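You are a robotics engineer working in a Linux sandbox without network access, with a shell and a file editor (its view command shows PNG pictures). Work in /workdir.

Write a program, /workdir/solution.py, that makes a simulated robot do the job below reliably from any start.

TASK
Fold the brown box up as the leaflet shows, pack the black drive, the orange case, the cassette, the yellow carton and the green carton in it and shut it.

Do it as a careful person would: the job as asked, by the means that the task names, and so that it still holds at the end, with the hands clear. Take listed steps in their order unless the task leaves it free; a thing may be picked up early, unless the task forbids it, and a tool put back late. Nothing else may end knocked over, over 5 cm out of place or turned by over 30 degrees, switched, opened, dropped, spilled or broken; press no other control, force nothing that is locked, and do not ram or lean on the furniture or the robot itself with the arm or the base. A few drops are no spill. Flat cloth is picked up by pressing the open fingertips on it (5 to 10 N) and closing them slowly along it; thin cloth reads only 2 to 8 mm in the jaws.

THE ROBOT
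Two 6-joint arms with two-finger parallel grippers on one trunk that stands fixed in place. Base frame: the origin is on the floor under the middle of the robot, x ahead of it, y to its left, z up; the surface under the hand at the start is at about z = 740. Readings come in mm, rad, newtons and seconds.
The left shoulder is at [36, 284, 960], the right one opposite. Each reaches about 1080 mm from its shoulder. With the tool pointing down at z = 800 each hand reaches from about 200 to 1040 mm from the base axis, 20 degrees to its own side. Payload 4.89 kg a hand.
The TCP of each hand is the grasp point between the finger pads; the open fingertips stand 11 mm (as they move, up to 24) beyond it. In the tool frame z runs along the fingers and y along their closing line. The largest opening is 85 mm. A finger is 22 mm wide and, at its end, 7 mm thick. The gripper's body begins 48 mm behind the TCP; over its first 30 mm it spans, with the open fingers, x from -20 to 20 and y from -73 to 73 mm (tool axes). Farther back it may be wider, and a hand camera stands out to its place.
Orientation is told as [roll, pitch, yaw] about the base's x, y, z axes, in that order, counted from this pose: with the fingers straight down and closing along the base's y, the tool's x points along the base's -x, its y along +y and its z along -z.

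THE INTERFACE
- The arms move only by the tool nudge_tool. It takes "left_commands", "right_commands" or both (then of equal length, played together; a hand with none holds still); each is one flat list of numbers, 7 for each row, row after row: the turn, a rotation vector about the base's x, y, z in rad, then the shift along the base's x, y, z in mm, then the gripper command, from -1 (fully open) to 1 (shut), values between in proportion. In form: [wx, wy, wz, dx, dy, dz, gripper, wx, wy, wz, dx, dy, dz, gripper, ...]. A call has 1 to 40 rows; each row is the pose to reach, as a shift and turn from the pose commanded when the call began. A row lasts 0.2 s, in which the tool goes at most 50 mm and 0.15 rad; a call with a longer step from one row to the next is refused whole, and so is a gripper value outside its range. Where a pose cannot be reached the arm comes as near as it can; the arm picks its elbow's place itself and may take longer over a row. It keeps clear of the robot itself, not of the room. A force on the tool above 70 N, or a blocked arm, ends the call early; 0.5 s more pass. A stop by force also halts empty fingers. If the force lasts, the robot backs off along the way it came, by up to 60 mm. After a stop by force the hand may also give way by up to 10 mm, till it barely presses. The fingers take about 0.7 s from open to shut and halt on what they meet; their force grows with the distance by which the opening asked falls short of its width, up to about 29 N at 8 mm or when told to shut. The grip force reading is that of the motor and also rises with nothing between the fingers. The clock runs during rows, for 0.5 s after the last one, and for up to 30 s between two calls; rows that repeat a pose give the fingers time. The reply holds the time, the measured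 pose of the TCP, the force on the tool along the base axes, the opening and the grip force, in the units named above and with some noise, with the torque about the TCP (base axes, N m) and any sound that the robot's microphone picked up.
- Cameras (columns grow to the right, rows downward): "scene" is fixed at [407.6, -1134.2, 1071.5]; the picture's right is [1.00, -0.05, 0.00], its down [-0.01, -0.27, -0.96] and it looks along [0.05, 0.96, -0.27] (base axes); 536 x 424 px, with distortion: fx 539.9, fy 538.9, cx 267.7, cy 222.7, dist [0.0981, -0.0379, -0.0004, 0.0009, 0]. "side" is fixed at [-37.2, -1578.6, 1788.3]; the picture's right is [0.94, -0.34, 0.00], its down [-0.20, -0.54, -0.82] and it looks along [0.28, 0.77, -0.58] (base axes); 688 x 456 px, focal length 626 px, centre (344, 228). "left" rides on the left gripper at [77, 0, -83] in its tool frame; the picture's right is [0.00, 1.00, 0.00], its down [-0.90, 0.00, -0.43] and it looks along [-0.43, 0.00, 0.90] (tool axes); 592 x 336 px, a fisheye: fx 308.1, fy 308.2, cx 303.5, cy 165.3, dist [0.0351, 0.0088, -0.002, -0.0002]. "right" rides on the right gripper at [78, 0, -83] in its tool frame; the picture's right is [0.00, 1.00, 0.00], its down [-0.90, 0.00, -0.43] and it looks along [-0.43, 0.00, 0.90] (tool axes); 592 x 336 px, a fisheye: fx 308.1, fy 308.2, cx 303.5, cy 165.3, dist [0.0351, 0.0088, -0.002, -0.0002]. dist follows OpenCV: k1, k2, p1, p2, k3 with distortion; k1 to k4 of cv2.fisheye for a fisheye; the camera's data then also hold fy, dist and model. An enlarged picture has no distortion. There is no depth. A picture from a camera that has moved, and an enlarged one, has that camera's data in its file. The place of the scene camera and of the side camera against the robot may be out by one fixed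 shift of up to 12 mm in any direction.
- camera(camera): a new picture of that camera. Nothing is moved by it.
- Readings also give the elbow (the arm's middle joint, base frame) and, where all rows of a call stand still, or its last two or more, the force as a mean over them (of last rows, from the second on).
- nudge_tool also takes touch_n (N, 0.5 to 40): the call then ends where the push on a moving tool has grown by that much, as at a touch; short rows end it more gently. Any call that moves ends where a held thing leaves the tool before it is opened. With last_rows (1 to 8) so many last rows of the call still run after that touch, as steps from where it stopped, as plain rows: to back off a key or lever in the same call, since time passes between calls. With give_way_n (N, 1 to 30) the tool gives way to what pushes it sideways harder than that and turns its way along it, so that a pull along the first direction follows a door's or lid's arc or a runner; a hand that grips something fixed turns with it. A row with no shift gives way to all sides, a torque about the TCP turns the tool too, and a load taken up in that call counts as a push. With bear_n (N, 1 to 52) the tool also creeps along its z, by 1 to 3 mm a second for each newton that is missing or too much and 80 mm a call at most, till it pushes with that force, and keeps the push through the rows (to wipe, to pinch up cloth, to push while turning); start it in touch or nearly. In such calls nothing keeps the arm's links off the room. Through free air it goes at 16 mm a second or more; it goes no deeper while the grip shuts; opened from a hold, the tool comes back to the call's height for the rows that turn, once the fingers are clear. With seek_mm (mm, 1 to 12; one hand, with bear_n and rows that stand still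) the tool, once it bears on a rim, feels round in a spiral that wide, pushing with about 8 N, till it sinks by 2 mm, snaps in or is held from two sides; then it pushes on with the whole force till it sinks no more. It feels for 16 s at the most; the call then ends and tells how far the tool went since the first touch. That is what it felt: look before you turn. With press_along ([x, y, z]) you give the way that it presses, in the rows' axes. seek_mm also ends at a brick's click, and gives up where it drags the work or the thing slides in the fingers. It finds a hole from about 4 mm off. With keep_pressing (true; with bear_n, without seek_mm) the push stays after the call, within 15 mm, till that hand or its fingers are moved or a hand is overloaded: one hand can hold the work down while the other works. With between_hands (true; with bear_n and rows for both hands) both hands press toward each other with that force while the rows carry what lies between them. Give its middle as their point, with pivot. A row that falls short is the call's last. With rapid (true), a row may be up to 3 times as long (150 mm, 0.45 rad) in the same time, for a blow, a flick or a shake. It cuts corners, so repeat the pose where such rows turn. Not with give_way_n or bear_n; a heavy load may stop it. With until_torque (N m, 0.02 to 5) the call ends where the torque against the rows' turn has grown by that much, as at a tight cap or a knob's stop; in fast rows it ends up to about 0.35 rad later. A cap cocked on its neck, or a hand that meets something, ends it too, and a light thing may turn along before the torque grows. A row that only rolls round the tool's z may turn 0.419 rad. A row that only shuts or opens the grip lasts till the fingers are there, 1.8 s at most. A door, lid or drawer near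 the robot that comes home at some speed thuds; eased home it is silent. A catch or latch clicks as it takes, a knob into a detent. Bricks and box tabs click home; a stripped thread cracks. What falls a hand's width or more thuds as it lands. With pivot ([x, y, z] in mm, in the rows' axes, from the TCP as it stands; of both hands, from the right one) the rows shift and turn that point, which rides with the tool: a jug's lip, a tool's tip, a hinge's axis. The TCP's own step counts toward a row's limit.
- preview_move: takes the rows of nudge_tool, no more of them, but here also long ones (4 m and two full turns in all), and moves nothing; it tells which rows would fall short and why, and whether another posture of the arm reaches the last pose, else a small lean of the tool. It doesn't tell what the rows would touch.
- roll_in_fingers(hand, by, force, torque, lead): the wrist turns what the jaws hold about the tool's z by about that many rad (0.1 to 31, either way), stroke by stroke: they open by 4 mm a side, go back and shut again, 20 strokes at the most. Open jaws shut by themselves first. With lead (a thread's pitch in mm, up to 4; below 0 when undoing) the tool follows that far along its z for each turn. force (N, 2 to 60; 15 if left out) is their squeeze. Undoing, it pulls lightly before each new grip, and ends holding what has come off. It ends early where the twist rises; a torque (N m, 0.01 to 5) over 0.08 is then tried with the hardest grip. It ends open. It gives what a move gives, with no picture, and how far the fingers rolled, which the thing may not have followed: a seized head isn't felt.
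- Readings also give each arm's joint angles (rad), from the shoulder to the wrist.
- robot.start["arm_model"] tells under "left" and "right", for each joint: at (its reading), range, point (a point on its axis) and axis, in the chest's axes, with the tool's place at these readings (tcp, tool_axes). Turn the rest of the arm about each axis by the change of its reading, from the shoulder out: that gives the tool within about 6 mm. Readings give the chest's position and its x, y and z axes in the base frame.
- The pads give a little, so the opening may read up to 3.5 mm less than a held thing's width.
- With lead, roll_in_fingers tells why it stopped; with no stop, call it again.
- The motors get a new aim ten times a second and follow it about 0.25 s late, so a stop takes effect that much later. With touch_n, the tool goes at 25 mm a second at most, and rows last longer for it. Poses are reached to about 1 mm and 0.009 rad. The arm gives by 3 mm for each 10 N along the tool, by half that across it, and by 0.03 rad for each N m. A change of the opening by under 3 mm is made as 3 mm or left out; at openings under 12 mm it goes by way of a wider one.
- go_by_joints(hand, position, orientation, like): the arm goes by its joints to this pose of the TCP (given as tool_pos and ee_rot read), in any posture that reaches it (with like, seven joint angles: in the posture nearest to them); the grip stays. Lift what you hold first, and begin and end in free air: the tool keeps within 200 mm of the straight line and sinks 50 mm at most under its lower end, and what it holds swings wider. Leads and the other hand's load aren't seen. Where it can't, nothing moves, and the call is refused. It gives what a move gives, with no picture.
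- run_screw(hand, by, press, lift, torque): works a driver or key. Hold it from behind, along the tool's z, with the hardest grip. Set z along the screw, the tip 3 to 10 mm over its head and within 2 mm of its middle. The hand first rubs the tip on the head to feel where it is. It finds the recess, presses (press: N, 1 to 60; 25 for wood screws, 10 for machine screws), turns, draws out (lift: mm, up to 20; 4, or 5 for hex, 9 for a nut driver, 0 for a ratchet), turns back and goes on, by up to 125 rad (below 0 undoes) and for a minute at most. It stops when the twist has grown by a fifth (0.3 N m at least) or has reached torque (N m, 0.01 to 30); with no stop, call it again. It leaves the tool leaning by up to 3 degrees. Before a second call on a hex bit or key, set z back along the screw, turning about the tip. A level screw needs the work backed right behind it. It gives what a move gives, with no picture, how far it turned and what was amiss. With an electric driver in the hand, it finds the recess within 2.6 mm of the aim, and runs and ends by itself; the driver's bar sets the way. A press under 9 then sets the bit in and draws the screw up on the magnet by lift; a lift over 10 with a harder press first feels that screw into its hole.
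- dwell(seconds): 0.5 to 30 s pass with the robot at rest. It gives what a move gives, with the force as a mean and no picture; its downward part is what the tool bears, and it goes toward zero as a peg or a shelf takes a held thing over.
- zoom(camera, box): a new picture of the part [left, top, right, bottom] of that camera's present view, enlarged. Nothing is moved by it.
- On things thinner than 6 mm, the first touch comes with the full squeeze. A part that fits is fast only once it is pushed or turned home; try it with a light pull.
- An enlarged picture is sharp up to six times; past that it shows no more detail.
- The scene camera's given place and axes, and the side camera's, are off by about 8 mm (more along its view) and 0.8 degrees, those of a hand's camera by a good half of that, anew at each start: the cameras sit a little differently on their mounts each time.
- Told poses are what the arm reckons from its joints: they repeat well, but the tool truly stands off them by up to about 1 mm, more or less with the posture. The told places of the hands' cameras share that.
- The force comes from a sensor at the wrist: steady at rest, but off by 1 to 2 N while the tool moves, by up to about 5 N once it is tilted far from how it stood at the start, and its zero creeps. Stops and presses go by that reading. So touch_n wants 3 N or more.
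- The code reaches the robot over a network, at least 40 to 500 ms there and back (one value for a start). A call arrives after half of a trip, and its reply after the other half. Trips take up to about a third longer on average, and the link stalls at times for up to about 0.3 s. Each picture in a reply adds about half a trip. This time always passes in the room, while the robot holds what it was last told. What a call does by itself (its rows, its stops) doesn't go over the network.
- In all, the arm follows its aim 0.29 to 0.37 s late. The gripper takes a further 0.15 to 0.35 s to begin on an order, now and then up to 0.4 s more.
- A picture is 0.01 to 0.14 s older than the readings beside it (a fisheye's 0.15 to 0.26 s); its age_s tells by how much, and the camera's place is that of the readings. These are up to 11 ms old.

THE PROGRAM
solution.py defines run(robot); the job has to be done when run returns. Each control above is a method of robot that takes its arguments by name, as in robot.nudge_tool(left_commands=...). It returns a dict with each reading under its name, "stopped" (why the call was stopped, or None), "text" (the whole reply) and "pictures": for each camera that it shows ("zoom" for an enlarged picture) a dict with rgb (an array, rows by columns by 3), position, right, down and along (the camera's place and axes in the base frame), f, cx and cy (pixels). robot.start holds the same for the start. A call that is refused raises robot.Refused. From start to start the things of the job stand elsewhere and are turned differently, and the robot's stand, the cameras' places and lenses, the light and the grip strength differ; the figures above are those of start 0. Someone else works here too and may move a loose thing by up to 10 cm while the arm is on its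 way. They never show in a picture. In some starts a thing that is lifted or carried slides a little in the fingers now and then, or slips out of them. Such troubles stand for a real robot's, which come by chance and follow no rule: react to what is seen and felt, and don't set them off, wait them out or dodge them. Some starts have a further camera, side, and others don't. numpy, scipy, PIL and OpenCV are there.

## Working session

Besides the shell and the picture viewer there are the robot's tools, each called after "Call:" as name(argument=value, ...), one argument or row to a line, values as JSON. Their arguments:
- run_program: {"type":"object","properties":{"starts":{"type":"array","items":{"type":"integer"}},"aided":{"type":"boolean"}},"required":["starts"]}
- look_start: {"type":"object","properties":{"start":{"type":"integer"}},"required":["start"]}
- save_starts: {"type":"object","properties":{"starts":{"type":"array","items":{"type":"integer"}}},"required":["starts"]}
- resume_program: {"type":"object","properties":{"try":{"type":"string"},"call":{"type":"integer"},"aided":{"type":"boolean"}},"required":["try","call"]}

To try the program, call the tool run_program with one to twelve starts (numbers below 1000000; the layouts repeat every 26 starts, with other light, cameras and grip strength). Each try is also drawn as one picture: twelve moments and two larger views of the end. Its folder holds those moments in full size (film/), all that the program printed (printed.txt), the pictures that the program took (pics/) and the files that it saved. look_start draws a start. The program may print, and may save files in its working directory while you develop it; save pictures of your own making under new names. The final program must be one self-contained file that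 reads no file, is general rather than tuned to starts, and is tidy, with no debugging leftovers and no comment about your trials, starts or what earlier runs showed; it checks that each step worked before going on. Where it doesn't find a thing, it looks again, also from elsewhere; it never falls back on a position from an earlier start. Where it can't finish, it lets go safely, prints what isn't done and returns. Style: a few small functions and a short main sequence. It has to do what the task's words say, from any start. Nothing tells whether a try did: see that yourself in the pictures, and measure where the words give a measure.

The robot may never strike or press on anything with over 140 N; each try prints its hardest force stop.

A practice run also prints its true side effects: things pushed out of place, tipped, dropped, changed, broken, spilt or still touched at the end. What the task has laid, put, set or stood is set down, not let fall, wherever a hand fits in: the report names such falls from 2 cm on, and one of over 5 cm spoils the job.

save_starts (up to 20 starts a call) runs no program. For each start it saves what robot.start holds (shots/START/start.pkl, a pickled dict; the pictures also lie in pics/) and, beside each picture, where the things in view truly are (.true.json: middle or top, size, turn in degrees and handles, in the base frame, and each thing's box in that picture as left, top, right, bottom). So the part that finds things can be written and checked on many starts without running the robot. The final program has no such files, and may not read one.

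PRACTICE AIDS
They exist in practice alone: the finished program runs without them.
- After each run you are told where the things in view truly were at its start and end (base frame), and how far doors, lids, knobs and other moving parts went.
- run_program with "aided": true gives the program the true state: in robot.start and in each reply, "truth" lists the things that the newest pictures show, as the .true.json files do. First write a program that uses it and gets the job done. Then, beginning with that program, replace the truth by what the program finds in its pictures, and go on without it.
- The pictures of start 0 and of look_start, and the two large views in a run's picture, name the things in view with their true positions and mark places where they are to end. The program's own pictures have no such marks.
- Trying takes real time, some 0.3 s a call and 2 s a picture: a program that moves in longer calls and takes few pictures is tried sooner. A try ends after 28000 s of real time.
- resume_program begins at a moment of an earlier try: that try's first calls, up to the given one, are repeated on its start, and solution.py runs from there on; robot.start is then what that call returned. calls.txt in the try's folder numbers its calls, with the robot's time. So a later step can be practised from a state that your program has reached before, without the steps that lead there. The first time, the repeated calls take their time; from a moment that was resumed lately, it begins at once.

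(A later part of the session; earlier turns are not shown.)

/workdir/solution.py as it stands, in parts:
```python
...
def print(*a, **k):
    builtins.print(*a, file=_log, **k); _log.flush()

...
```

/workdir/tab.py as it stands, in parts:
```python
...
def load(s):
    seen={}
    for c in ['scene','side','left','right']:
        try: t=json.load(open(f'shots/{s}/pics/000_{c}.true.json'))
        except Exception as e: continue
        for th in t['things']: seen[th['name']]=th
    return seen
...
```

```bash
cd /workdir; cat dev/motion.py dev/dbg.py dev/fold.py
```

```text
import numpy as np
import cv2
from scipy.spatial.transform import Rotation as Rot

DOWN = np.diag([-1.0, 1.0, -1.0])
X, Y, Z = np.eye(3)
HANDS = ('left', 'right')


def vec(*v):
    return np.array(v, float)


def unit(v):
    return np.asarray(v, float) / np.linalg.norm(v)


def turn(axis, deg):
    return Rot.from_rotvec(unit(axis) * np.radians(deg)).as_matrix()


def axes(along, cam):
    """Tool axes: fingers along `along`, the camera on the side `cam`."""
    z = unit(along)
    x = unit(cam - z * np.dot(cam, z))
    return np.column_stack([x, np.cross(z, x), z])


def tip_len(gap):
    return np.sqrt(57.5 ** 2 - (gap / 2 - 5.5) ** 2) - 33.0


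class Pose:
    def __init__(self, p, R, gap):
        self.p, self.R, self.gap = np.array(p, float), R, gap

    def shifted(self, d, gap=None):
        return Pose(self.p + d, self.R, self.gap if gap is None else gap)

    def towards(self, other, s):
        w = Rot.from_matrix(other.R @ self.R.T).as_rotvec()
        return Pose(self.p + s * (other.p - self.p), Rot.from_rotvec(s * w).as_matrix() @ self.R,
                    self.gap + s * (other.gap - self.gap))

    def distance(self, other):
        return np.linalg.norm(other.p - self.p), Rot.from_matrix(other.R @ self.R.T).magnitude()


class Rig:
    def __init__(self, robot):
        self.robot, self.now = robot, dict(robot.start)
        if 'left_tool_pos' not in self.now:
            self.now = robot.dwell(seconds=0.5)
        self.aim = {h: self.measured(h) for h in HANDS}

    def measured(self, h):
        R = Rot.from_euler('xyz', self.now[h + '_ee_rot']).as_matrix() @ DOWN
        return Pose(self.now[h + '_tool_pos'], R, min(85.0, self.now[h + '_finger_gap']))

    def force(self, h):
        return np.array(self.now.get(h + '_mean force', self.now[h + '_contact_force']))

    def note(self, reply):
        self.now = reply
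        return reply

    def rows(self, h, path, speed):
        out, last = [], self.aim[h]
        for goal in path:
            d, a = last.distance(goal)
            n = int(np.ceil(max(d / (0.2 * speed), a / min(0.145, speed * 0.0015), 1e-3)))
            out += [last.towards(goal, (i + 1) / n) for i in range(n)]
            last = goal
        return out

    def move(self, speed=200, rest=0, **kw):
        rows = {h: self.rows(h, kw.pop(h), speed) for h in HANDS if h in kw}
        n = max(len(r) for r in rows.values()) + rest
        rows = {h: r + r[-1:] * (n - len(r)) for h, r in rows.items()}
        for i in range(0, n, 40):
            args = {}
            for h, r in rows.items():
                a = self.aim[h]
                args[h + '_commands'] = [float(v) for q in r[i:i + 40] for v in (
                    *Rot.from_matrix(q.R @ a.R.T).as_rotvec(), *(q.p - a.p), np.clip(1 - q.gap / 42.5, -1, 1))]
            reply = self.note(self.robot.nudge_tool(**args, **kw))
            for h, r in rows.items():
                self.aim[h] = r[i:i + 40][-1]
                if reply['stopped'] or 'bear_n' in kw:
                    self.aim[h] = self.measured(h).shifted(0, self.aim[h].gap)
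            if reply['stopped']:
                break
        return reply

    def jump(self, h, pose, **kw):
        rpy = Rot.from_matrix(pose.R @ DOWN).as_euler('xyz')
        self.note(self.robot.go_by_joints(hand=h, position=pose.p.tolist(), orientation=rpy.tolist(), **kw))
        self.aim[h] = pose.shifted(0, self.aim[h].gap)


class Frame:
    def __init__(self, x, y, yaw, z=740.0):
        self.o, self.yaw, self.R = vec(x, y, z), yaw, turn(Z, yaw)

    def world(self, p):
        return np.asarray(p, float) @ self.R.T + self.o

    def local(self, p):
        return (np.asarray(p, float) - self.o) @ self.R

    def pose(self, p, R, gap=0.0, at=(0, 0, 0)):
        """The pose that puts the point `at` (tool axes, from the middle of the fingertips) at p."""
        return Pose(self.world(p - R @ (vec(*at) + Z * tip_len(gap))), self.R @ R, gap)

def truth_box(reply):
    for t in reply['truth']:
        if t['name'] == 'brown box':
            return Frame(t['centre'][0], t['centre'][1], (t['yaw'] % 360) - 180)

def angles(reply, brief=False):
    short = lambda n: ''.join(w[0] for w in n[10:].split()) if n[10:] not in ('lid', 'lid flap') else n[10:].replace('lid f', 'f')
    s = ' '.join(f"{short(t['name'])}={t['now']:.0f}" for t in reply.get('truth', []) if 'now' in t and not (brief and abs(t['now']) < .5) and not (short(t['name']) in HIDE and abs(t['now'] - 90) < 5))
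    for t in reply.get('truth', []):
        if t['name'] == 'brown box' and not brief:
            s += f" | box {t['centre']} {t['yaw']} tilt {t['tilt']}"
    return s

def say(rig, B, tag, hands=HANDS):
    s = f"{tag} t={rig.now['t']:.1f}"
    for h in hands:
        m = rig.measured(h)
        tip = B.local(m.p + m.R[:, 2] * tip_len(m.gap))
        s += f" {h[0].upper()} tip{np.round(tip, 1).tolist()} F{np.round(rig.force(h) @ B.R, 1).tolist()} g{m.gap:.1f}"
    s += ' ' + angles(rig.now, True)
    if rig.now['stopped']:
        s += ' STOP ' + str(rig.now['stopped'])[15:75]
    if 'heard' in rig.now['text'] or 'sound' in rig.now['text'].lower() or 'click' in rig.now['text']: s += ' SOUND'
    for k in rig.now:
        if 'sound' in k or 'heard' in k or 'mic' in k:
            s += f' {k}={rig.now[k]}'
    print(s)

def proj(c, P):
    P = np.asarray(P, float) - c['position']
    return vec(c['cx'] + c['f'] * (P @ c['right']) / (P @ c['along']), c['cy'] + c['f'] * (P @ c['down']) / (P @ c['along']))

def snap(rig, B, tag, cam='scene', at=(0, 0, 40), half=170):
    c = rig.robot.start['pictures'].get(cam) if 'pictures' in rig.robot.start and cam in rig.robot.start['pictures'] else None
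    if c is None:
        CAMS.setdefault(cam, None)
        if CAMS[cam] is None:
            CAMS[cam] = rig.robot.camera(camera=cam)['pictures'][cam]
        c = CAMS[cam]
    P = B.world(at)
    u, v = proj(c, P)
    r = half * c['f'] / np.linalg.norm(P - c['position'])
    H, W = c['rgb'].shape[:2]
    rep = rig.robot.zoom(camera=cam, box=[int(max(0, u - r)), int(max(0, v - r * .75)), int(min(W, u + r)), int(min(H, v + r * .75))])
    im = rep['pictures']['zoom']['rgb'][:, :, ::-1].copy()
    cv2.putText(im, tag, (5, 22), 0, 0.7, (0, 255, 255), 2)
    SN[0] += 1
    cv2.imwrite(f'snap{SN[0]:02d}.png', im)
    print('  snap', tag, angles(rep))
CAMS = {}
SN = [0]
import builtins
_log = open('log.txt', 'w')
def print(*a, **k):
    builtins.print(*a, file=_log, **k); _log.flush()

def shot(rig, cam, tag):
    rep = rig.robot.camera(camera=cam)
    im = rep['pictures'][cam]['rgb'][:, :, ::-1].copy()
    im = cv2.copyMakeBorder(im, 0, max(0, im.shape[1] * 3 // 4 - im.shape[0]), 0, 0, 0)
    cv2.putText(im, tag, (5, 22), 0, 0.7, (0, 255, 255), 2)
    SN[0] += 1
    cv2.imwrite(f'snap{SN[0]:02d}.png', im)
    print('  shot', tag, angles(rep))

HIDE = {'lfe', 'rfe', 'fw', 'rs', 'ls', 'wt', 'iw', 'lbe', 'rbe'}

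T = 1.4


class Crease:
    """A fold line through o; the panel points along `out` when flat and folds towards `up`."""

    def __init__(self, o, out, up):
        self.o, self.out, self.up = vec(*o), out, up
        self.axis = np.cross(out, up)

    def along(self, deg):
        return self.out * np.cos(np.radians(deg)) + self.up * np.sin(np.radians(deg))

    def at(self, deg, r, off=0.0):
        return self.o + r * self.along(deg) + off * self.along(deg - 90)


def own(h):
    return Y if h == 'left' else -Y


def leaning(h, deg):
    return axes(-Z * np.cos(np.radians(deg)) - own(h) * np.sin(np.radians(deg)), own(h))


def hold(rig, B, h, x, y, lean=20, force=35):
    R = leaning(h, lean)
    rig.move(**{h: [B.pose(vec(x, y, 130), R, at=(11, 0, 0)), B.pose(vec(x, y, 7), R, at=(11, 0, 0))]})
    rig.move(**{h: [rig.aim[h]]}, bear_n=force, press_along=[0, 0, -1], keep_pressing=True, rest=6)


def lift_off(rig, h, by=40):
    rig.move(**{h: [rig.aim[h].shifted(Z * by)]})
    rig.aim[h] = rig.measured(h).shifted(0, rig.aim[h].gap)


def pad(B, c, cam, p, lean, gap):
    """Pose with the tip of the outer finger's pad at p, its face towards the crease."""
    R = axes(-c.along(90 - lean), cam)
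    return B.pose(p, R, gap, at=(0, np.sign(R[:, 1] @ c.out) * gap / 2, 0))


def prise(rig, B, h, c, width, cam, to=70, push=16):
    P = lambda r, z: pad(B, c, cam, c.o * vec(1, 1, 0) + r * c.out + z * Z, 3, 85)
    rig.move(**{h: [P(width + 6, 110)]})
    for attempt in range(3):
        rig.move(**{h: [P(width + 6, 4)]}, rest=2)
        free = rig.force(h)
        rig.move(**{h: [P(width + 6, -2.5)]}, speed=8, rest=3); say(rig, B, 'touch', [h])
        load = (rig.force(h) - free)[2]
        rig.move(**{h: [rig.aim[h].shifted(Z * 0.3 * (load - 1.5))]}, bear_n=push, press_along=(B.R @ -c.out).tolist(), rest=12); say(rig, B, 'push', [h])
        start, r = rig.aim[h], width - 0.28 * push
        rig.move(**{h: [start.shifted(B.R @ (c.at(a, r) - c.at(0, r))) for a in np.linspace(0, to, 15)[1:]]}, speed=35, rest=2); say(rig, B, 'arc', [h])
        held = np.linalg.norm(rig.force(h) - free) > 3.5
        rig.move(**{h: [rig.aim[h].shifted(B.R @ (c.at(to - 30, width + 12) - c.at(to, r)))]}, speed=60)
        rig.aim[h] = rig.measured(h).shifted(0, 85)
        if held:
            return
        rig.move(**{h: [P(width + 6, 40)]})


def push_over(rig, B, h, c, width, cam, frm, to, lean=15, gap=40):
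    down = -c.along(90 - lean)
    def P(a, off=T):
        p = c.at(a, width, off) + 9 * down if a < 90 - lean else c.at(a, width - 9, off)
        return pad(B, c, cam, p, lean, gap)
    rig.move(**{h: [P(frm - 14).shifted(B.R @ c.out * 6 + Z * 15), P(frm - 14).shifted(B.R @ c.out * 6)]}, speed=100)
    rig.move(**{h: [P(a) for a in np.linspace(frm - 10, to, 16)]}, speed=70, rest=24); say(rig, B, 'over')
    rig.move(**{h: [P(a) for a in np.linspace(to, 70, 6)]}, speed=120); say(rig, B, 'back')
    rig.move(**{h: [rig.aim[h].shifted(Z * 70)]})




def ear_in(rig, B, h, side, squeeze):
    """Sweep an ear inwards, then squeeze it towards its side wall to set the crease."""
    R, end = leaning(h, 0), own(h)[1]
    P = lambda u, y, z, gap: B.pose(vec(side * u, end * y, z), R, gap)
    rig.move(**{h: [P(152, 124, 110, 0), P(152, 124, 22, 0)]})
    rig.move(**{h: [P(100, 124, 22, 0), P(80, 118, 22, 0), P(66, 109, 22, 0)]}, speed=70); say(rig, B, 'swept', [h])
    rig.move(**{h: [P(94, 109, 22, 56)]}, speed=40, rest=1); say(rig, B, 'opened', [h])
    rig.move(**{h: [P(94, 56, 22, 56)]}, speed=70); say(rig, B, 'pushed', [h])
    rig.move(**{h: [P(99 - squeeze / 2, 56, 22, squeeze)]}, speed=20, rest=26); say(rig, B, 'squeezed', [h])
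    rig.move(**{h: [P(94, 66, 22, 56), P(94, 112, 22, 56), P(94, 118, 100, 56)]}, speed=120); say(rig, B, 'off', [h])



def raise_lid(rig, B):
    h = 'right'
    flap, back = Crease((0, -301, T), -Y, Z), Crease((0, -86.5, T), -Y, Z)
    P = lambda y, z, gap: pad(B, flap, -X, vec(0, y, z), 0, gap)
    rig.move(**{h: [P(-350, 50, 50), P(-350, 10, 50)]})
    rig.move(**{h: [P(-332, 16, 50), P(-318, 20, 40), P(-302.5, 20, 30)]}, speed=70); say(rig, B, 'upright', [h])
    Q = lambda a, lean, gap=0: B.pose(back.at(a, 212.5) + 18.6 * back.along(90 + lean), axes(-back.along(90 + lean), -X), gap)
    rig.move(**{h: [Q(0, 0)]}, speed=40, rest=4); say(rig, B, 'pinched', [h])
    lift_off(rig, 'left', 110)
    hold(rig, B, 'left', 0, 45, lean=10)
    for step in ([5, 10, 20], [30, 40, 50], [60, 70]):
        rig.move(**{h: [Q(a, a * 0.45) for a in step]}, speed=120); say(rig, B, f'lift {step[-1]}', [h])
    shot(rig, h, 'lifted')
    rig.move(**{h: [Q(70, 31.5, 40)]}, speed=40, rest=3); say(rig, B, 'open', [h])
    rig.move(**{h: [Q(70, 31.5, 40).shifted(B.R @ back.along(121) * 50)]}); say(rig, B, 'free', [h])
```

```bash
cd /workdir; cat dev/e2.py; echo ------; cat dev/e3.py; echo; cat lib.py tab.py
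```

```text
def run(robot):
    rig = Rig(robot); B = truth_box(robot.start)
    rig.move(right=[B.pose(vec(0,-150,220), leaning('right',0),85)], left=[B.pose(vec(0,100,220), leaning('left',20))])
    hold(rig,B,'left',0,45)
    rig.note(robot.camera(camera='right'))
    for s in (-1,1):
        B = truth_box(rig.now)
        c = Crease((96.5*s,-40,T), s*X, Z)
        prise(rig,B,'right',c,51,-Y,70)
        B = truth_box(rig.now)
        push_over(rig,B,'right',c,51,-Y,35,162)
    lift_off(rig,'left'); rig.move(left=[B.pose(vec(0,150,150), leaning('left',0))], right=[B.pose(vec(0,-45,150), leaning('right',20))])
    B = truth_box(rig.now)
    hold(rig,B,'right',0,-45)
    snap(rig,B,'sides',half=140,cam='side')
    for s in (-1,1):
        B = truth_box(rig.now)
        ear_in(rig,B,'left',s,25)
    rig.move(left=[B.pose(vec(0,190,150), axes(-Z,-X),85)])
    snap(rig,B,'ears',half=140,cam='side')
    prise(rig,B,'left',Crease((0,141,T),Y,Z),53,-X,70)
    shot(rig,'left','prised')
    roll_front(rig,truth_box(rig.now))
    rig.move(left=[rig.aim['left'].shifted(0,30)], speed=80, rest=3)
    rig.move(left=[rig.aim['left'].shifted(Z*100,30)], speed=80); say(rig,B,'end')
    shot(rig,'left','end')
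------
BACK = Crease((0, -86.5, T), -Y, Z)
def lid_at(wall, bend, l, off=T):
    return BACK.at(wall, 51.5) + l * BACK.along(wall + bend) + off * BACK.along(wall + bend - 90)

def finish_back(rig, B):
    h = 'right'
    Q = lambda a, lean, gap=0: B.pose(BACK.at(a, 213.5) + 18.6 * BACK.along(90 + lean), axes(-BACK.along(90 + lean), -X), gap)
    rig.move(**{h: [Q(80, 40), Q(88, 48)]}, speed=120, rest=15); say(rig, B, 'up', [h])
    rig.move(**{h: [Q(a, a - 40) for a in (75, 60, 45, 36)]}, speed=120); say(rig, B, 'down', [h])
    rig.move(**{h: [Q(36, -4, 50)]}, speed=40, rest=3); say(rig, B, 'open', [h])
    rig.move(**{h: [Q(36, -4, 50).shifted(Z * 50)]}); say(rig, B, 'free', [h])

def stop(rig, B, h, x, z=35, lean=25):
    """Stand the shut fingers against the outside of the front or the back wall."""
    R, o = leaning(h, lean), own(h)
    P = lambda y, z: B.pose(x * X + y * o + z * Z, R, at=(-11, 0, 0))
    rig.move(**{h: [P(115, 110), P(100, z)]})
    rig.move(**{h: [P(88.5, z)]}, speed=30); say(rig, B, 'stop', [h])

def bring_lid(rig, B):
    h = 'right'
    P = lambda wall, bend, lean: B.pose(lid_at(wall, bend, 140) + 55 * X, leaning(h, lean), at=(-11, 0, 0))
    first = P(12, 0, 45)
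    rig.move(**{h: [first.shifted(B.R @ vec(0, -90, 130)), first.shifted(B.R @ vec(0, -60, 60)), first]}); say(rig, B, 'under', [h])
    for step in ([(a, 0, 45) for a in (25, 40, 55)], [(70, 0, 40), (80, 0, 35), (90, 0, 30)], [(90, 15, 30), (90, 30, 28)], [(90, 40, 26), (90, 50, 25)]):
        rig.move(**{h: [P(*s) for s in step]}, speed=120); say(rig, B, f'lid {step[-1]}')
    shot(rig, 'left', 'lid50')
    rig.move(left=[rig.aim['left'].shifted(B.R @ vec(0, 60, 40)), B.pose(vec(-35, 150, 150), axes(-Z, -X), 85)])
    rig.move(**{h: [P(90, 60, 25), P(90, 70, 25)]}, speed=80); say(rig, B, 'lid 70')
    shot(rig, 'left', 'lid70')

def tuck(rig, B):
    h = 'left'
    def V(theta, gamma=None, z=None, l=106):
        inner, fold = lid_at(90, 90 - theta, l), lid_at(90, 90 - theta, 163, 0)
        if z is None:
            outer = fold + 43.6 * vec(0, np.cos(np.radians(gamma)), -np.sin(np.radians(gamma)))
        else:
            outer = vec(0, gamma, z)
        d = outer - inner
        return B.pose(outer - 35 * X, axes(np.cross(d, X), -X), min(85, np.linalg.norm(d)), at=(0, min(85, np.linalg.norm(d)) / 2, 0))
    first = V(20, 112, 92, l=120)
    rig.move(**{h: [first.shifted(Z * 40), first]}, speed=100); say(rig, B, 'on lid')
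    rig.move(right=[rig.aim['right'].shifted(B.R @ vec(0, -20, 40))]); say(rig, B, 'right off')
    stop(rig, B, 'right', -35, 40, 15)
    shot(rig, h, 'V')
    for g in ((46,), (56, 66), (78, 90)):
        rig.move(**{h: [V(20, a) for a in g]}, speed=40, rest=1); say(rig, B, f'flap {g[-1]}')
    shot(rig, h, 'bent')
    for t in (16, 12, 8):
        rig.move(**{h: [V(t, 72 + (16 - t) * 0.35, 61)]}, speed=30, rest=1); say(rig, B, f'theta {t}')
    shot(rig, h, 'in')
    rig.move(**{h: [V(8, 95, 66)]}, speed=30, rest=1); say(rig, B, 'opened')
    rig.move(**{h: [rig.aim[h].shifted(Z * 40)]}, speed=40, rest=1); say(rig, B, 'lifted')
    shot(rig, h, 'free')
    R = axes(-Z, -X)
    rig.move(**{h: [B.pose(vec(0, 55, 110), R)]}, rest=2)
    rig.move(**{h: [B.pose(vec(0, 55, 53), R)]}, speed=30, rest=5); say(rig, B, 'pressed')
    rig.move(**{h: [B.pose(vec(0, 55, 130), R)]}, right=[rig.aim['right'].shifted(B.R @ vec(0, -40, 0)), rig.aim['right'].shifted(B.R @ vec(0, -60, 120))], speed=60, rest=5); say(rig, B, 'done')

def run(robot):
    rig = Rig(robot); B = truth_box(robot.start)
    rig.aim['right'].gap = 0
    finish_back(rig, B)
    shot(rig,'right','rest')
    lift_off(rig, 'left', 110)
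    rig.move(left=[B.pose(vec(55, 120, 130), leaning('left', 25))])
    B = truth_box(rig.now)
    stop(rig, B, 'left', 55)
    bring_lid(rig, B)
    tuck(rig, truth_box(rig.now))
    snap(rig,B,'end',at=(0,0,40),half=200)

import json, numpy as np, cv2
def loadpic(f):
    c=json.load(open(f[:-4]+'.json'))
    c={k:(np.array(v) if isinstance(v,list) else v) for k,v in c.items()}
    c['rgb']=cv2.imread(f)[:,:,::-1].copy(); return c
def project(c,P):
    P=np.asarray(P,float)-c['position']
    x,y,z=P@c['right'],P@c['down'],P@c['along']
    m=c.get('model')
    if m=='fisheye':
        r=np.hypot(x,y)+1e-9; t=np.arctan2(r,z); k=c['dist']; t2=t*t
        s=t*(1+t2*(k[0]+t2*(k[1]+t2*(k[2]+t2*k[3]))))/r
        u,v=x*s,y*s
    else:
        u,v=x/z,y/z
        if m=='radial':
            k1,k2,p1,p2,k3=c['dist']; r2=u*u+v*v; s=1+r2*(k1+r2*(k2+r2*k3))
            u,v=u*s+2*p1*u*v+p2*(r2+2*u*u),v*s+p1*(r2+2*v*v)+2*p2*u*v
    return np.stack([c['cx']+c['f']*u,c['cy']+c.get('fy',c['f'])*v],-1)
def rect(c,ctr,yaw,xr,yr,z,s):
    # image: columns = box y (from +y left to -y right), rows = box x (+x up)
    ys=np.arange(yr[1],yr[0],-1/s); xs=np.arange(xr[1],xr[0],-1/s)
    X,Y=np.meshgrid(xs,ys,indexing='ij'); a=np.radians(yaw)
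    P=np.stack([ctr[0]+X*np.cos(a)-Y*np.sin(a),ctr[1]+X*np.sin(a)+Y*np.cos(a),X*0+z],-1)
    uv=project(c,P).astype(np.float32)
    return cv2.remap(c['rgb'],uv[...,0],uv[...,1],cv2.INTER_CUBIC)
import pickle, json, numpy as np
def load(s):
    seen={}
    for c in ['scene','side','left','right']:
        try: t=json.load(open(f'shots/{s}/pics/000_{c}.true.json'))
        except Exception as e: continue
        for th in t['things']: seen[th['name']]=th
    return seen
if __name__=='__main__':
  names=set()
  for s in range(26):
    d=pickle.load(open(f'shots/{s}/start.pkl','rb'))
    seen=load(s); names|=set(seen)
    f=lambda n:(f"{seen[n]['centre'][0]:.0f},{seen[n]['centre'][1]:.0f},{seen[n]['yaw']:.0f}" if n in seen else '-')
    print(s,'side' in d['pictures'],'box',f('brown box'),'green',f('green carton'),'leaf',f('box leaflet'),'aud',f('audio lead tray'),'scene',d['pictures']['scene']['position'].round())
  print(sorted(names))
  parts={}
  for s in range(26):
    seen=load(s); b=seen['brown box']; a=np.radians(b['yaw']+180); R=np.array([[np.cos(a),np.sin(a),0],[-np.sin(a),np.cos(a),0],[0,0,1]]); c=np.array(b['centre']); c[2]=740
    for n,t in seen.items():
        if n.startswith('brown box ') and 'pivot' in t:
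            parts.setdefault(n,[]).append(np.r_[R@(t['centre']-c),R@(t['pivot']-c),R@t['axis'],R@(t['handles'][0]-c) if 'handles' in t else [0,0,0],t['shut_open']])
  np.set_printoptions(precision=1,suppress=True,linewidth=200)
  for n,v in parts.items(): print(n[10:].ljust(16),len(v),np.mean(v,0))
```

```bash
cd /workdir; for r in 017 018 020 021; do echo "=========== $r"; python3 - <<EOF
s=open('runs/${r}_start7/solution.py').read()
i=s.rfind('def ear_in'); j=s.find('\ndef ',i+10)
print(s[j:] if i>0 else s[-4000:])
EOF
done
```

```text
=========== 017

def roll_front(rig, B):
    h = 'left'
    c, R = Crease((0, 86.5, T), Y, Z), axes(-Z, -X)
    def P(y, z, gap, finger=0):
        """The pad of the outer (1) or inner (-1) finger, or their middle, with its tip at y, z."""
        return B.pose(vec(0, y - finger * gap / 2, z), R, gap)
    def inner(bend, r):
        return (c.at(90, 51) + 6.7 * c.along(90 + bend / 2) + r * c.along(90 + bend) + T * c.along(bend))[1:]
    rig.move(**{h: [P(200, 60, 50, 1), P(200, 14, 50, 1)]}); say(rig, B, 'behind', [h])
    rig.move(**{h: [P(180, 20, 50, 1), P(165, 28, 40, 1), P(144.5, 30, 30, 1)]}, speed=70); say(rig, B, 'upright', [h])
    rig.move(**{h: [P(143, 30, 0)]}, speed=40, rest=4); say(rig, B, 'pinched', [h])
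    for step in ([10, 20, 30], [40, 50, 60], [70, 80, 90]):
        path = [c.at(a, 51) + 6.7 * c.along(a + 35 * (1 - a / 90)) + 24.5 * Z for a in step]
        rig.move(**{h: [P(p[1], p[2], 0) for p in path]}, speed=60); say(rig, B, f'wall {step[-1]}', [h])
    shot(rig, h, 'wall')
    rig.move(**{h: [P(88, 84, 30, 1)]}, speed=25, rest=1); say(rig, B, 'opened', [h])
    for step in ([15, 30, 45], [60, 75, 92]):
        rig.move(**{h: [P(*inner(b, np.interp(b, [0, 60], [25, 36])), 30, 1) for b in step]}, speed=60); say(rig, B, f'bend {step[-1]}', [h])
    shot(rig, h, 'b90')
    rig.move(**{h: [P(*inner(92, 36), 0, 1)]}, speed=25, rest=1); say(rig, B, 'closed', [h])
    rig.move(**{h: [P(*inner(92, 36), 56, -1)]}, speed=30, rest=1); say(rig, B, 'open', [h])
    for b in (110, 130, 150, 165, 180):
        path = []
        for a in (b - 8, b):
            y, z = inner(a, 36)
            path.append(P(y, z, 88.5 - y + np.interp(a, [100, 125], [10, 0]), -1))
        rig.move(**{h: path}, speed=30, rest=1); say(rig, B, f'bend {b}', [h])
        if b in (130, 180): shot(rig, h, f'b{b}')
def run(robot):
    rig = Rig(robot); B = truth_box(robot.start)
    rig.move(right=[B.pose(vec(0,-150,220), leaning('right',0),85)], left=[B.pose(vec(0,100,220), leaning('left',20))])
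    hold(rig,B,'left',0,45)
    rig.note(robot.camera(camera='right'))
    for s in (-1,1):
        B = truth_box(rig.now)
        c = Crease((96.5*s,-40,T), s*X, Z)
        prise(rig,B,'right',c,51,-Y,70)
        B = truth_box(rig.now)
        push_over(rig,B,'right',c,51,-Y,35,162)
    lift_off(rig,'left'); rig.move(left=[B.pose(vec(0,150,150), leaning('left',0))], right=[B.pose(vec(0,-45,150), leaning('right',20))])
    B = truth_box(rig.now)
    hold(rig,B,'right',0,-45)
    snap(rig,B,'sides',half=140,cam='side')
    for s in (-1,1):
        B = truth_box(rig.now)
        ear_in(rig,B,'left',s,25)
    rig.move(left=[B.pose(vec(0,190,150), axes(-Z,-X),85)])
    snap(rig,B,'ears',half=140,cam='side')
    prise(rig,B,'left',Crease((0,141,T),Y,Z),53,-X,70)
    shot(rig,'left','prised')
    roll_front(rig,truth_box(rig.now))
    rig.move(left=[rig.aim['left'].shifted(0,30)], speed=80, rest=3)
    rig.move(left=[rig.aim['left'].shifted(Z*100,30)], speed=80); say(rig,B,'end')
    shot(rig,'left','end')

=========== 018

def roll_front(rig, B):
    h = 'left'
    c, R = Crease((0, 86.5, T), Y, Z), axes(-Z, -X)
    def P(y, z, gap, finger=0):
        """The pad of the outer (1) or inner (-1) finger, or their middle, with its tip at y, z."""
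        return B.pose(vec(0, y - finger * gap / 2, z), R, gap)
    def inner(bend, r):
        return (c.at(90, 51) + 6.7 * c.along(90 + bend / 2) + r * c.along(90 + bend) + T * c.along(bend))[1:]
    rig.move(**{h: [P(200, 60, 50, 1), P(200, 14, 50, 1)]}); say(rig, B, 'behind', [h])
    rig.move(**{h: [P(180, 20, 50, 1), P(165, 28, 40, 1), P(144.5, 30, 30, 1)]}, speed=70); say(rig, B, 'upright', [h])
    rig.move(**{h: [P(143, 30, 0)]}, speed=40, rest=4); say(rig, B, 'pinched', [h])
    for step in ([10, 20, 30], [40, 50, 60], [70, 80, 90]):
        path = [c.at(a, 51) + 6.7 * c.along(a + 35 * (1 - a / 90)) + 24.5 * Z for a in step]
        rig.move(**{h: [P(p[1], p[2], 0) for p in path]}, speed=60); say(rig, B, f'wall {step[-1]}', [h])
    shot(rig, h, 'wall')
    rig.move(**{h: [P(88, 84, 30, 1)]}, speed=25, rest=1); say(rig, B, 'opened', [h])
    for step in ([15, 30, 45], [60, 75, 92]):
        rig.move(**{h: [P(*inner(b, np.interp(b, [0, 60], [25, 36])), 30, 1) for b in step]}, speed=60); say(rig, B, f'bend {step[-1]}', [h])
    shot(rig, h, 'b90')
    rig.move(**{h: [P(*inner(92, 36), 0, 1)]}, speed=25, rest=1); say(rig, B, 'closed', [h])
    rig.move(**{h: [P(*inner(92, 36), 56, -1)]}, speed=30, rest=1); say(rig, B, 'open', [h])
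    for b in (110, 130, 150, 165, 180):
        path = []
        for a in (b - 8, b):
            y, z = inner(a, 36)
            path.append(P(y, z, 88.5 - y + np.interp(a, [100, 125], [10, 0]), -1))
        rig.move(**{h: path}, speed=30, rest=1); say(rig, B, f'bend {b}', [h])
        if b in (130, 180): shot(rig, h, f'b{b}')
def tuck_front(rig, B):
    h = 'left'
    c = Crease((0, 86.5, T), Y, Z)
    def P(y, z, lean, gap):
        return B.pose(vec(0, y, z), axes(-c.along(90 - lean), -X), gap, at=(0, gap / 2, 0))
    def between(y, z, lean):
        return P(88, z - (88 - y) * np.tan(np.radians(lean)), lean, (88 - y) / np.cos(np.radians(lean)))
    rig.move(**{h: [P(175, 110, 25, 85), P(150, 40, 25, 85), P(135, 10, 25, 85)]}); say(rig, B, 'behind', [h])
    rig.move(**{h: [P(118, 22, 25, 85), P(106, 33, 28, 85), P(88, 39, 30, 85)]}, speed=70); say(rig, B, 'upright', [h])
    rig.move(**{h: [between(43, 65, 30)]}, speed=30, rest=1); say(rig, B, 'over', [h])
    shot(rig, h, 'over')
    for y, z, lean in ((48, 49, 20), (54, 37, 10), (63, 27, 3), (71, 22, 0), (78.5, 21, 0)):
        rig.move(**{h: [between(y, z, lean)]}, speed=30, rest=1); say(rig, B, f'in {y}', [h])
    shot(rig, h, 'in')
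    rig.move(**{h: [P(83.2, 21, 0, 0)]}, speed=30, rest=4); say(rig, B, 'squeeze', [h])
    rig.move(**{h: [P(83.2, 14, 0, 0)]}, speed=10, rest=1); say(rig, B, 'down', [h])
    shot(rig, h, 'down')
    rig.move(**{h: [P(83.2 + 15, 18, 0, 30)]}, speed=30, rest=3); say(rig, B, 'open', [h])
def run(robot):
    rig = Rig(robot); B = truth_box(robot.start)
    tuck_front(rig,B)
    rig.move(left=[rig.aim['left'].shifted(Z*100,30)], speed=80); say(rig,B,'end')
    shot(rig,'left','end')

=========== 020

def roll_front(rig, B):
    h = 'left'
    c, R = Crease((0, 86.5, T), Y, Z), axes(-Z, -X)
    def P(y, z, gap, finger=0):
        """The pad of the outer (1) or inner (-1) finger, or their middle, with its tip at y, z."""
        return B.pose(vec(0, y - finger * gap / 2, z), R, gap)
    def inner(bend, r):
        return (c.at(90, 51) + 6.7 * c.along(90 + bend / 2) + r * c.along(90 + bend) + T * c.along(bend))[1:]
    rig.move(**{h: [P(200, 60, 50, 1), P(200, 14, 50, 1)]}); say(rig, B, 'behind', [h])
    rig.move(**{h: [P(180, 20, 50, 1), P(165, 28, 40, 1), P(144.5, 30, 30, 1)]}, speed=70); say(rig, B, 'upright', [h])
    rig.move(**{h: [P(143, 30, 0)]}, speed=40, rest=4); say(rig, B, 'pinched', [h])
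    for step in ([10, 20, 30], [40, 50, 60], [70, 80, 90]):
        path = [c.at(a, 51) + 6.7 * c.along(a + 35 * (1 - a / 90)) + 24.5 * Z for a in step]
        rig.move(**{h: [P(p[1], p[2], 0) for p in path]}, speed=60); say(rig, B, f'wall {step[-1]}', [h])
    shot(rig, h, 'wall')
    rig.move(**{h: [P(88, 84, 30, 1)]}, speed=25, rest=1); say(rig, B, 'opened', [h])
    for step in ([15, 30, 45], [60, 75, 92]):
        rig.move(**{h: [P(*inner(b, np.interp(b, [0, 60], [25, 36])), 30, 1) for b in step]}, speed=60); say(rig, B, f'bend {step[-1]}', [h])
    shot(rig, h, 'b90')
    rig.move(**{h: [P(*inner(92, 36), 0, 1)]}, speed=25, rest=1); say(rig, B, 'closed', [h])
    rig.move(**{h: [P(*inner(92, 36), 56, -1)]}, speed=30, rest=1); say(rig, B, 'open', [h])
    for b in (110, 130, 150, 165, 180):
        path = []
        for a in (b - 8, b):
            y, z = inner(a, 36)
            path.append(P(y, z, 88.5 - y + np.interp(a, [100, 125], [10, 0]), -1))
        rig.move(**{h: path}, speed=30, rest=1); say(rig, B, f'bend {b}', [h])
        if b in (130, 180): shot(rig, h, f'b{b}')
def run(robot):
    rig = Rig(robot); B = truth_box(robot.start)
    rig.aim['left'].gap = 9.5
    R = leaning('right', 22)
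    lift_off(rig, 'right', 70)
    rig.move(right=[B.pose(vec(80, 40, 85), R), B.pose(vec(80, 83, 75), R), B.pose(vec(80, 83, 66), R)], speed=100); say(rig, B, 'above')
    for f in (20, 35, 48):
        rig.move(right=[rig.aim['right']], bear_n=f, press_along=[0, 0, -1], keep_pressing=True, rest=8); say(rig, B, f'press {f}')
    shot(rig, 'left', 'pressed')
    rig.move(left=[rig.aim['left'].shifted(0, 0)], rest=5); say(rig, B, 'squeeze')
    print(rig.now['text'][:100], rig.now['text'][-300:])
    shot(rig, 'right', 'squeezed')
    rig.move(left=[rig.aim['left'].shifted(0, 30)], rest=5); say(rig, B, 'open')
    lift_off(rig, 'right', 30)
    rig.move(left=[rig.aim['left'].shifted(Z*100,30)], speed=80); say(rig,B,'end')
    shot(rig,'left','end')

=========== 021

def run(robot):
    rig = Rig(robot); B = truth_box(robot.start)
    rig.move(right=[B.pose(vec(80,60,120), leaning('right',20)), B.pose(vec(0,-150,150), leaning('right',0))], left=[rig.aim['left'].shifted(Z*30), B.pose(vec(0,60,150), leaning('left',10))])
    hold(rig,B,'left',0,30,lean=10)
    shot(rig,'right','back')
    for s in (-1,1):
        ear_in(rig,truth_box(rig.now),'right',s,24)
    rig.move(right=[B.pose(vec(0,-290,150), leaning('right',0), 85)])
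    lift_off(rig,'left',110)
    shot(rig,'right','ears')
    B = truth_box(rig.now)
    hold(rig,B,'left',0,-160)
    for s in (-1,1):
        c = Crease((92*s,-245,T), s*X, Z)
        prise(rig,truth_box(rig.now),'right',c,43,-Y,70)
        push_over(rig,truth_box(rig.now),'right',c,43,-Y,35,163)
    rig.move(right=[B.pose(vec(0,-305,130), axes(-Z,-X), 85)])
    shot(rig,'right','wings')
    prise(rig,truth_box(rig.now),'right',Crease((0,-301,T),-Y,Z),42,-X,70)
    shot(rig,'right','flap')
    snap(rig,B,'flap',cam='side',at=(0,-120,30),half=260)
```

View /workdir/runs/003_start0/pics/010_right.png

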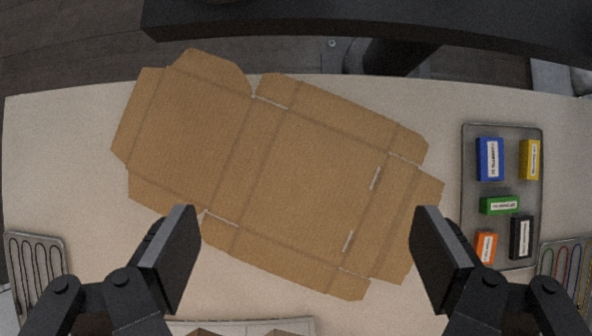

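View /workdir/start0/pics/000_scene.png

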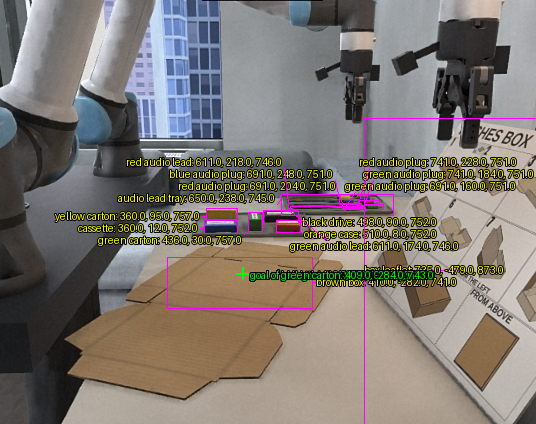

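```bash
cd /workdir; cat mont.py; python3 - <<'EOF'
import cv2, numpy as np
ims=[cv2.resize(cv2.imread(f'shots/{s}/pics/000_right.png'),(296,168),interpolation=cv2.INTER_AREA) for s in range(25)]
cv2.imwrite('pics/r26.png',np.vstack([np.hstack(ims[i*5:i*5+5]) for i in range(5)]))
import tab
for s in range(26):
    t=tab.load(s); print(s,t['brown box']['centre'],round(t['brown box']['yaw']%360-180),end=' | ')
EOF
```

```text
import sys,glob,cv2,numpy as np,os
d=sorted(glob.glob('/workdir/runs/*'))[-1] if len(sys.argv)<2 or sys.argv[1]=='-' else glob.glob(f'/workdir/runs/{sys.argv[1]}*')[0]
cols=int(sys.argv[2]) if len(sys.argv)>2 else 3
fs=sorted(glob.glob(d+'/snap*.png'))
if len(sys.argv)>3: fs=[fs[int(i)] for i in sys.argv[3].split(',')]
w=min(640,1280//cols); h=w*3//4
ims=[cv2.resize(cv2.imread(f),(w,h),interpolation=cv2.INTER_AREA) for f in fs]
while len(ims)%cols: ims.append(np.zeros((h,w,3),np.uint8))
cv2.imwrite('/workdir/pics/m.png',np.vstack([np.hstack(ims[i:i+cols]) for i in range(0,len(ims),cols)]))
print(d,len(fs))
0 [410.0, -282.0, 741.0] -23 | 1 [431.0, -177.0, 741.0] -8 | 2 [421.0, -126.0, 741.0] -20 | 3 [439.0, -144.0, 741.0] 3 | 4 [349.0, -161.0, 741.0] 10 | 5 [468.0, -206.0, 741.0] -1 | 6 [517.0, -314.0, 741.0] -34 | 7 [567.0, -146.0, 741.0] -5 | 8 [605.0, -164.0, 741.0] 9 | 9 [457.0, -200.0, 741.0] 20 | 10 [408.0, -195.0, 741.0] -10 | 11 [533.0, -100.0, 741.0] -7 | 12 [439.0, -263.0, 741.0] -4 | 13 [522.0, -194.0, 741.0] 2 | 14 [461.0, -249.0, 741.0] -6 | 15 [428.0, -268.0, 741.0] 8 | 16 [411.0, -184.0, 741.0] 12 | 17 [441.0, -282.0, 741.0] 19 | 18 [513.0, -125.0, 741.0] -22 | 19 [391.0, -257.0, 741.0] -8 | 20 [459.0, -237.0, 741.0] -1 | 21 [539.0, -125.0, 741.0] -19 | 22 [419.0, -161.0, 741.0] -16 | 23 [406.0, -204.0, 741.0] 6 | 24 [403.0, -224.0, 741.0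] -25 | 25 [588.0, -209.0, 741.0] 18 | 
```

View /workdir/pics/r26.png

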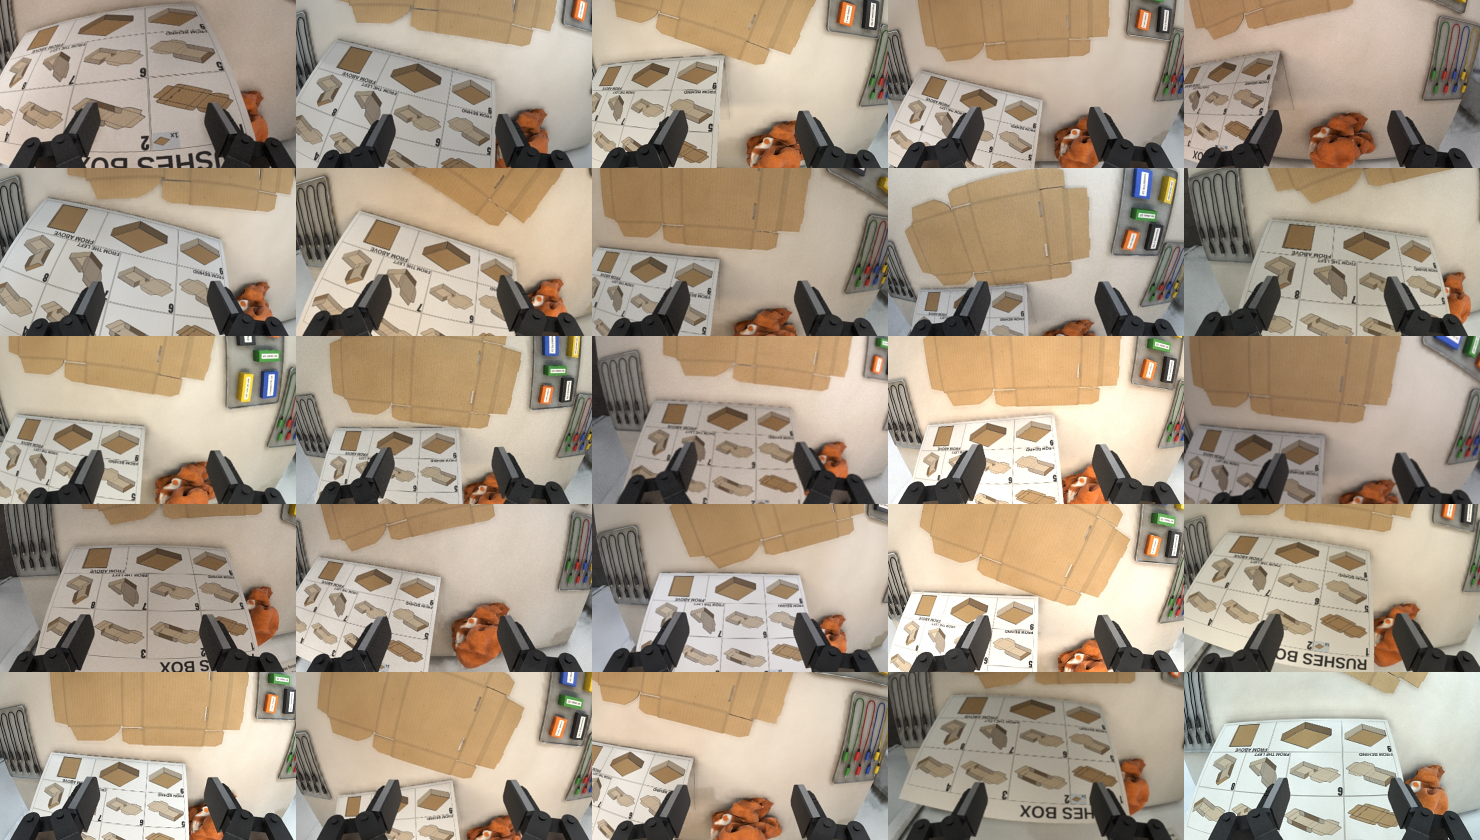

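```bash
cd /workdir; ls runs/004_start0 runs/004_start0/pics runs/024_start7/pics; cat runs/004_start0/pics/020_right.json; echo; cat runs/004_start0/calls.txt | cut -c1-150 | head -40; python3 - <<'EOF'
import pickle
d=pickle.load(open('shots/3/start.pkl','rb'))
print(d.keys()); print({k:(v if k!='rgb' else v.shape) for k,v in d['pictures']['right'].items()})
import tab
for n,t in tab.load(3).items():
    if not n.startswith('brown box '): print(n,{k:v for k,v in t.items() if k not in('name','box')})
EOF
```

```text
runs/004_start0:
calls.txt
film
film.png
pics
printed.txt
solution.py

runs/004_start0/pics:
000_left.json
000_left.png
000_right.json
000_right.png
000_scene.json
000_scene.png
000_side.json
000_side.png
003_right.json
003_right.png
006_right.json
006_right.png
007_zoom.json
007_zoom.png
009_right.json
009_right.png
010_zoom.json
010_zoom.png
012_right.json
012_right.png
013_zoom.json
013_zoom.png
016_right.json
016_right.png
017_zoom.json
017_zoom.png
020_right.json
020_right.png
023_right.json
023_right.png
025_right.json
025_right.png
027_right.json
027_right.png

runs/024_start7/pics:
208_right.json
208_right.png
213_right.json
213_right.png
224_left.json
224_left.png
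227_left.json
227_left.png
232_left.json
232_left.png
237_left.json
237_left.png
241_left.json
241_left.png
244_left.json
244_left.png
249_scene.json
249_scene.png
250_zoom.json
250_zoom.png
{"position": [364.3, -199.1, 1057.0], "right": [-0.0004, 1.0, -0.0036], "down": [1.0, 0.0005, 0.0071], "along": [0.0072, -0.0036, -1.0], "f": 308.1, "cx": 303.5, "cy": 165.3, "fy": 308.2, "dist": [0.0351, 0.0088, -0.002, -0.0002], "model": "fisheye", "age_s": 0.219}
1 1.7 s go_by_joints
2 3.4 s go_by_joints
3 3.5 s camera
4 5.4 s go_by_joints
5 5.5 s camera
6 5.7 s zoom
7 7.2 s go_by_joints
8 7.3 s camera
9 7.5 s zoom
10 8.8 s go_by_joints
11 8.9 s camera
12 9.1 s zoom
13 11.2 s go_by_joints
14 11.3 s camera
15 11.5 s zoom
16 14.3 s go_by_joints
17 15.9 s go_by_joints
18 16.0 s camera
19 17.4 s go_by_joints
20 17.6 s camera
21 19.0 s go_by_joints
22 19.1 s camera
23 21.2 s go_by_joints
24 21.4 s camera
dict_keys(['stopped', 'text', 't', 'left_tool_pos', 'left_ee_rot', 'left_contact_force', 'left_moment', 'left_finger_gap', 'left_grip_force', 'left_joint angles', 'left_elbow', 'right_tool_pos', 'right_ee_rot', 'right_contact_force', 'right_moment', 'right_finger_gap', 'right_grip_force', 'right_joint angles', 'right_elbow', 'chest position', 'chest axes', 'pictures', 'arm_model'])
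{'position': array([ 466.3, -138.1, 1142.1]), 'right': array([-6.e-04,  1.e+00,  2.e-04]), 'down': array([9.028e-01, 4.000e-04, 4.301e-01]), 'along': array([ 4.301e-01,  5.000e-04, -9.028e-01]), 'f': 308.1, 'cx': 303.5, 'cy': 165.3, 'fy': 308.2, 'dist': array([ 0.0351,  0.0088, -0.002 , -0.0002]), 'model': 'fisheye', 'age_s': 0.178, 'rgb': (336, 592, 3)}
brown box {'centre': [439.0, -144.0, 741.0], 'size': [193.0, 173.0, 3.0], 'yaw': -177.0, 'tilt': 0, 'foot_top_z': [740.0, 743.0]}
black drive {'centre': [448.0, 240.0, 752.0], 'size': [46.0, 78.0, 17.0], 'yaw': -87.0, 'tilt': 0, 'foot_top_z': [744.0, 761.0]}
orange case {'centre': [460.0, 158.0, 752.0], 'size': [40.0, 54.0, 17.0], 'yaw': -95.0, 'tilt': 0, 'foot_top_z': [744.0, 761.0]}
cassette {'centre': [310.0, 162.0, 752.0], 'size': [50.0, 72.0, 17.0], 'yaw': -88.0, 'tilt': 0, 'foot_top_z': [744.0, 761.0]}
yellow carton {'centre': [310.0, 245.0, 757.0], 'size': [27.0, 68.0, 27.0], 'yaw': -94.0, 'tilt': 0, 'foot_top_z': [744.0, 771.0]}
green carton {'centre': [386.0, 180.0, 757.0], 'size': [27.0, 68.0, 27.0], 'yaw': 2.0, 'tilt': 0, 'foot_top_z': [744.0, 771.0]}
green audio lead {'centre': [561.0, 324.0, 746.0], 'corners': [[484.0, 333.0, 746.0], [485.0, 312.0, 746.0], [668.0, 334.0, 750.0], [668.0, 334.0, 750.0]], 'top_z': 750.0}
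red audio lead {'centre': [561.0, 368.0, 746.0], 'corners': [[484.0, 377.0, 746.0], [485.0, 356.0, 746.0], [668.0, 378.0, 750.0], [668.0, 378.0, 750.0]], 'top_z': 750.0}
green audio plug {'centre': [691.0, 334.0, 751.0], 'size': [13.0, 13.0, 50.0], 'yaw': 90.0, 'tilt': 90, 'foot_top_z': [744.0, 758.0]}
red audio plug {'centre': [641.0, 354.0, 751.0], 'size': [13.0, 13.0, 50.0], 'yaw': 90.0, 'tilt': 90, 'foot_top_z': [744.0, 757.0]}
blue audio lead {'centre': [561.0, 412.0, 746.0], 'corners': [[484.0, 421.0, 746.0], [485.0, 400.0, 746.0], [668.0, 422.0, 750.0], [668.0, 422.0, 750.0]], 'top_z': 750.0}
audio lead tray {'centre': [600.0, 388.0, 745.0], 'size': [190.0, 270.0, 11.0], 'yaw': -90.0, 'tilt': 0, 'foot_top_z': [740.0, 751.0]}
blue audio plug {'centre': [641.0, 398.0, 751.0], 'size': [13.0, 13.0, 50.0], 'yaw': 90.0, 'tilt': 90, 'foot_top_z': [744.0, 757.0]}
```

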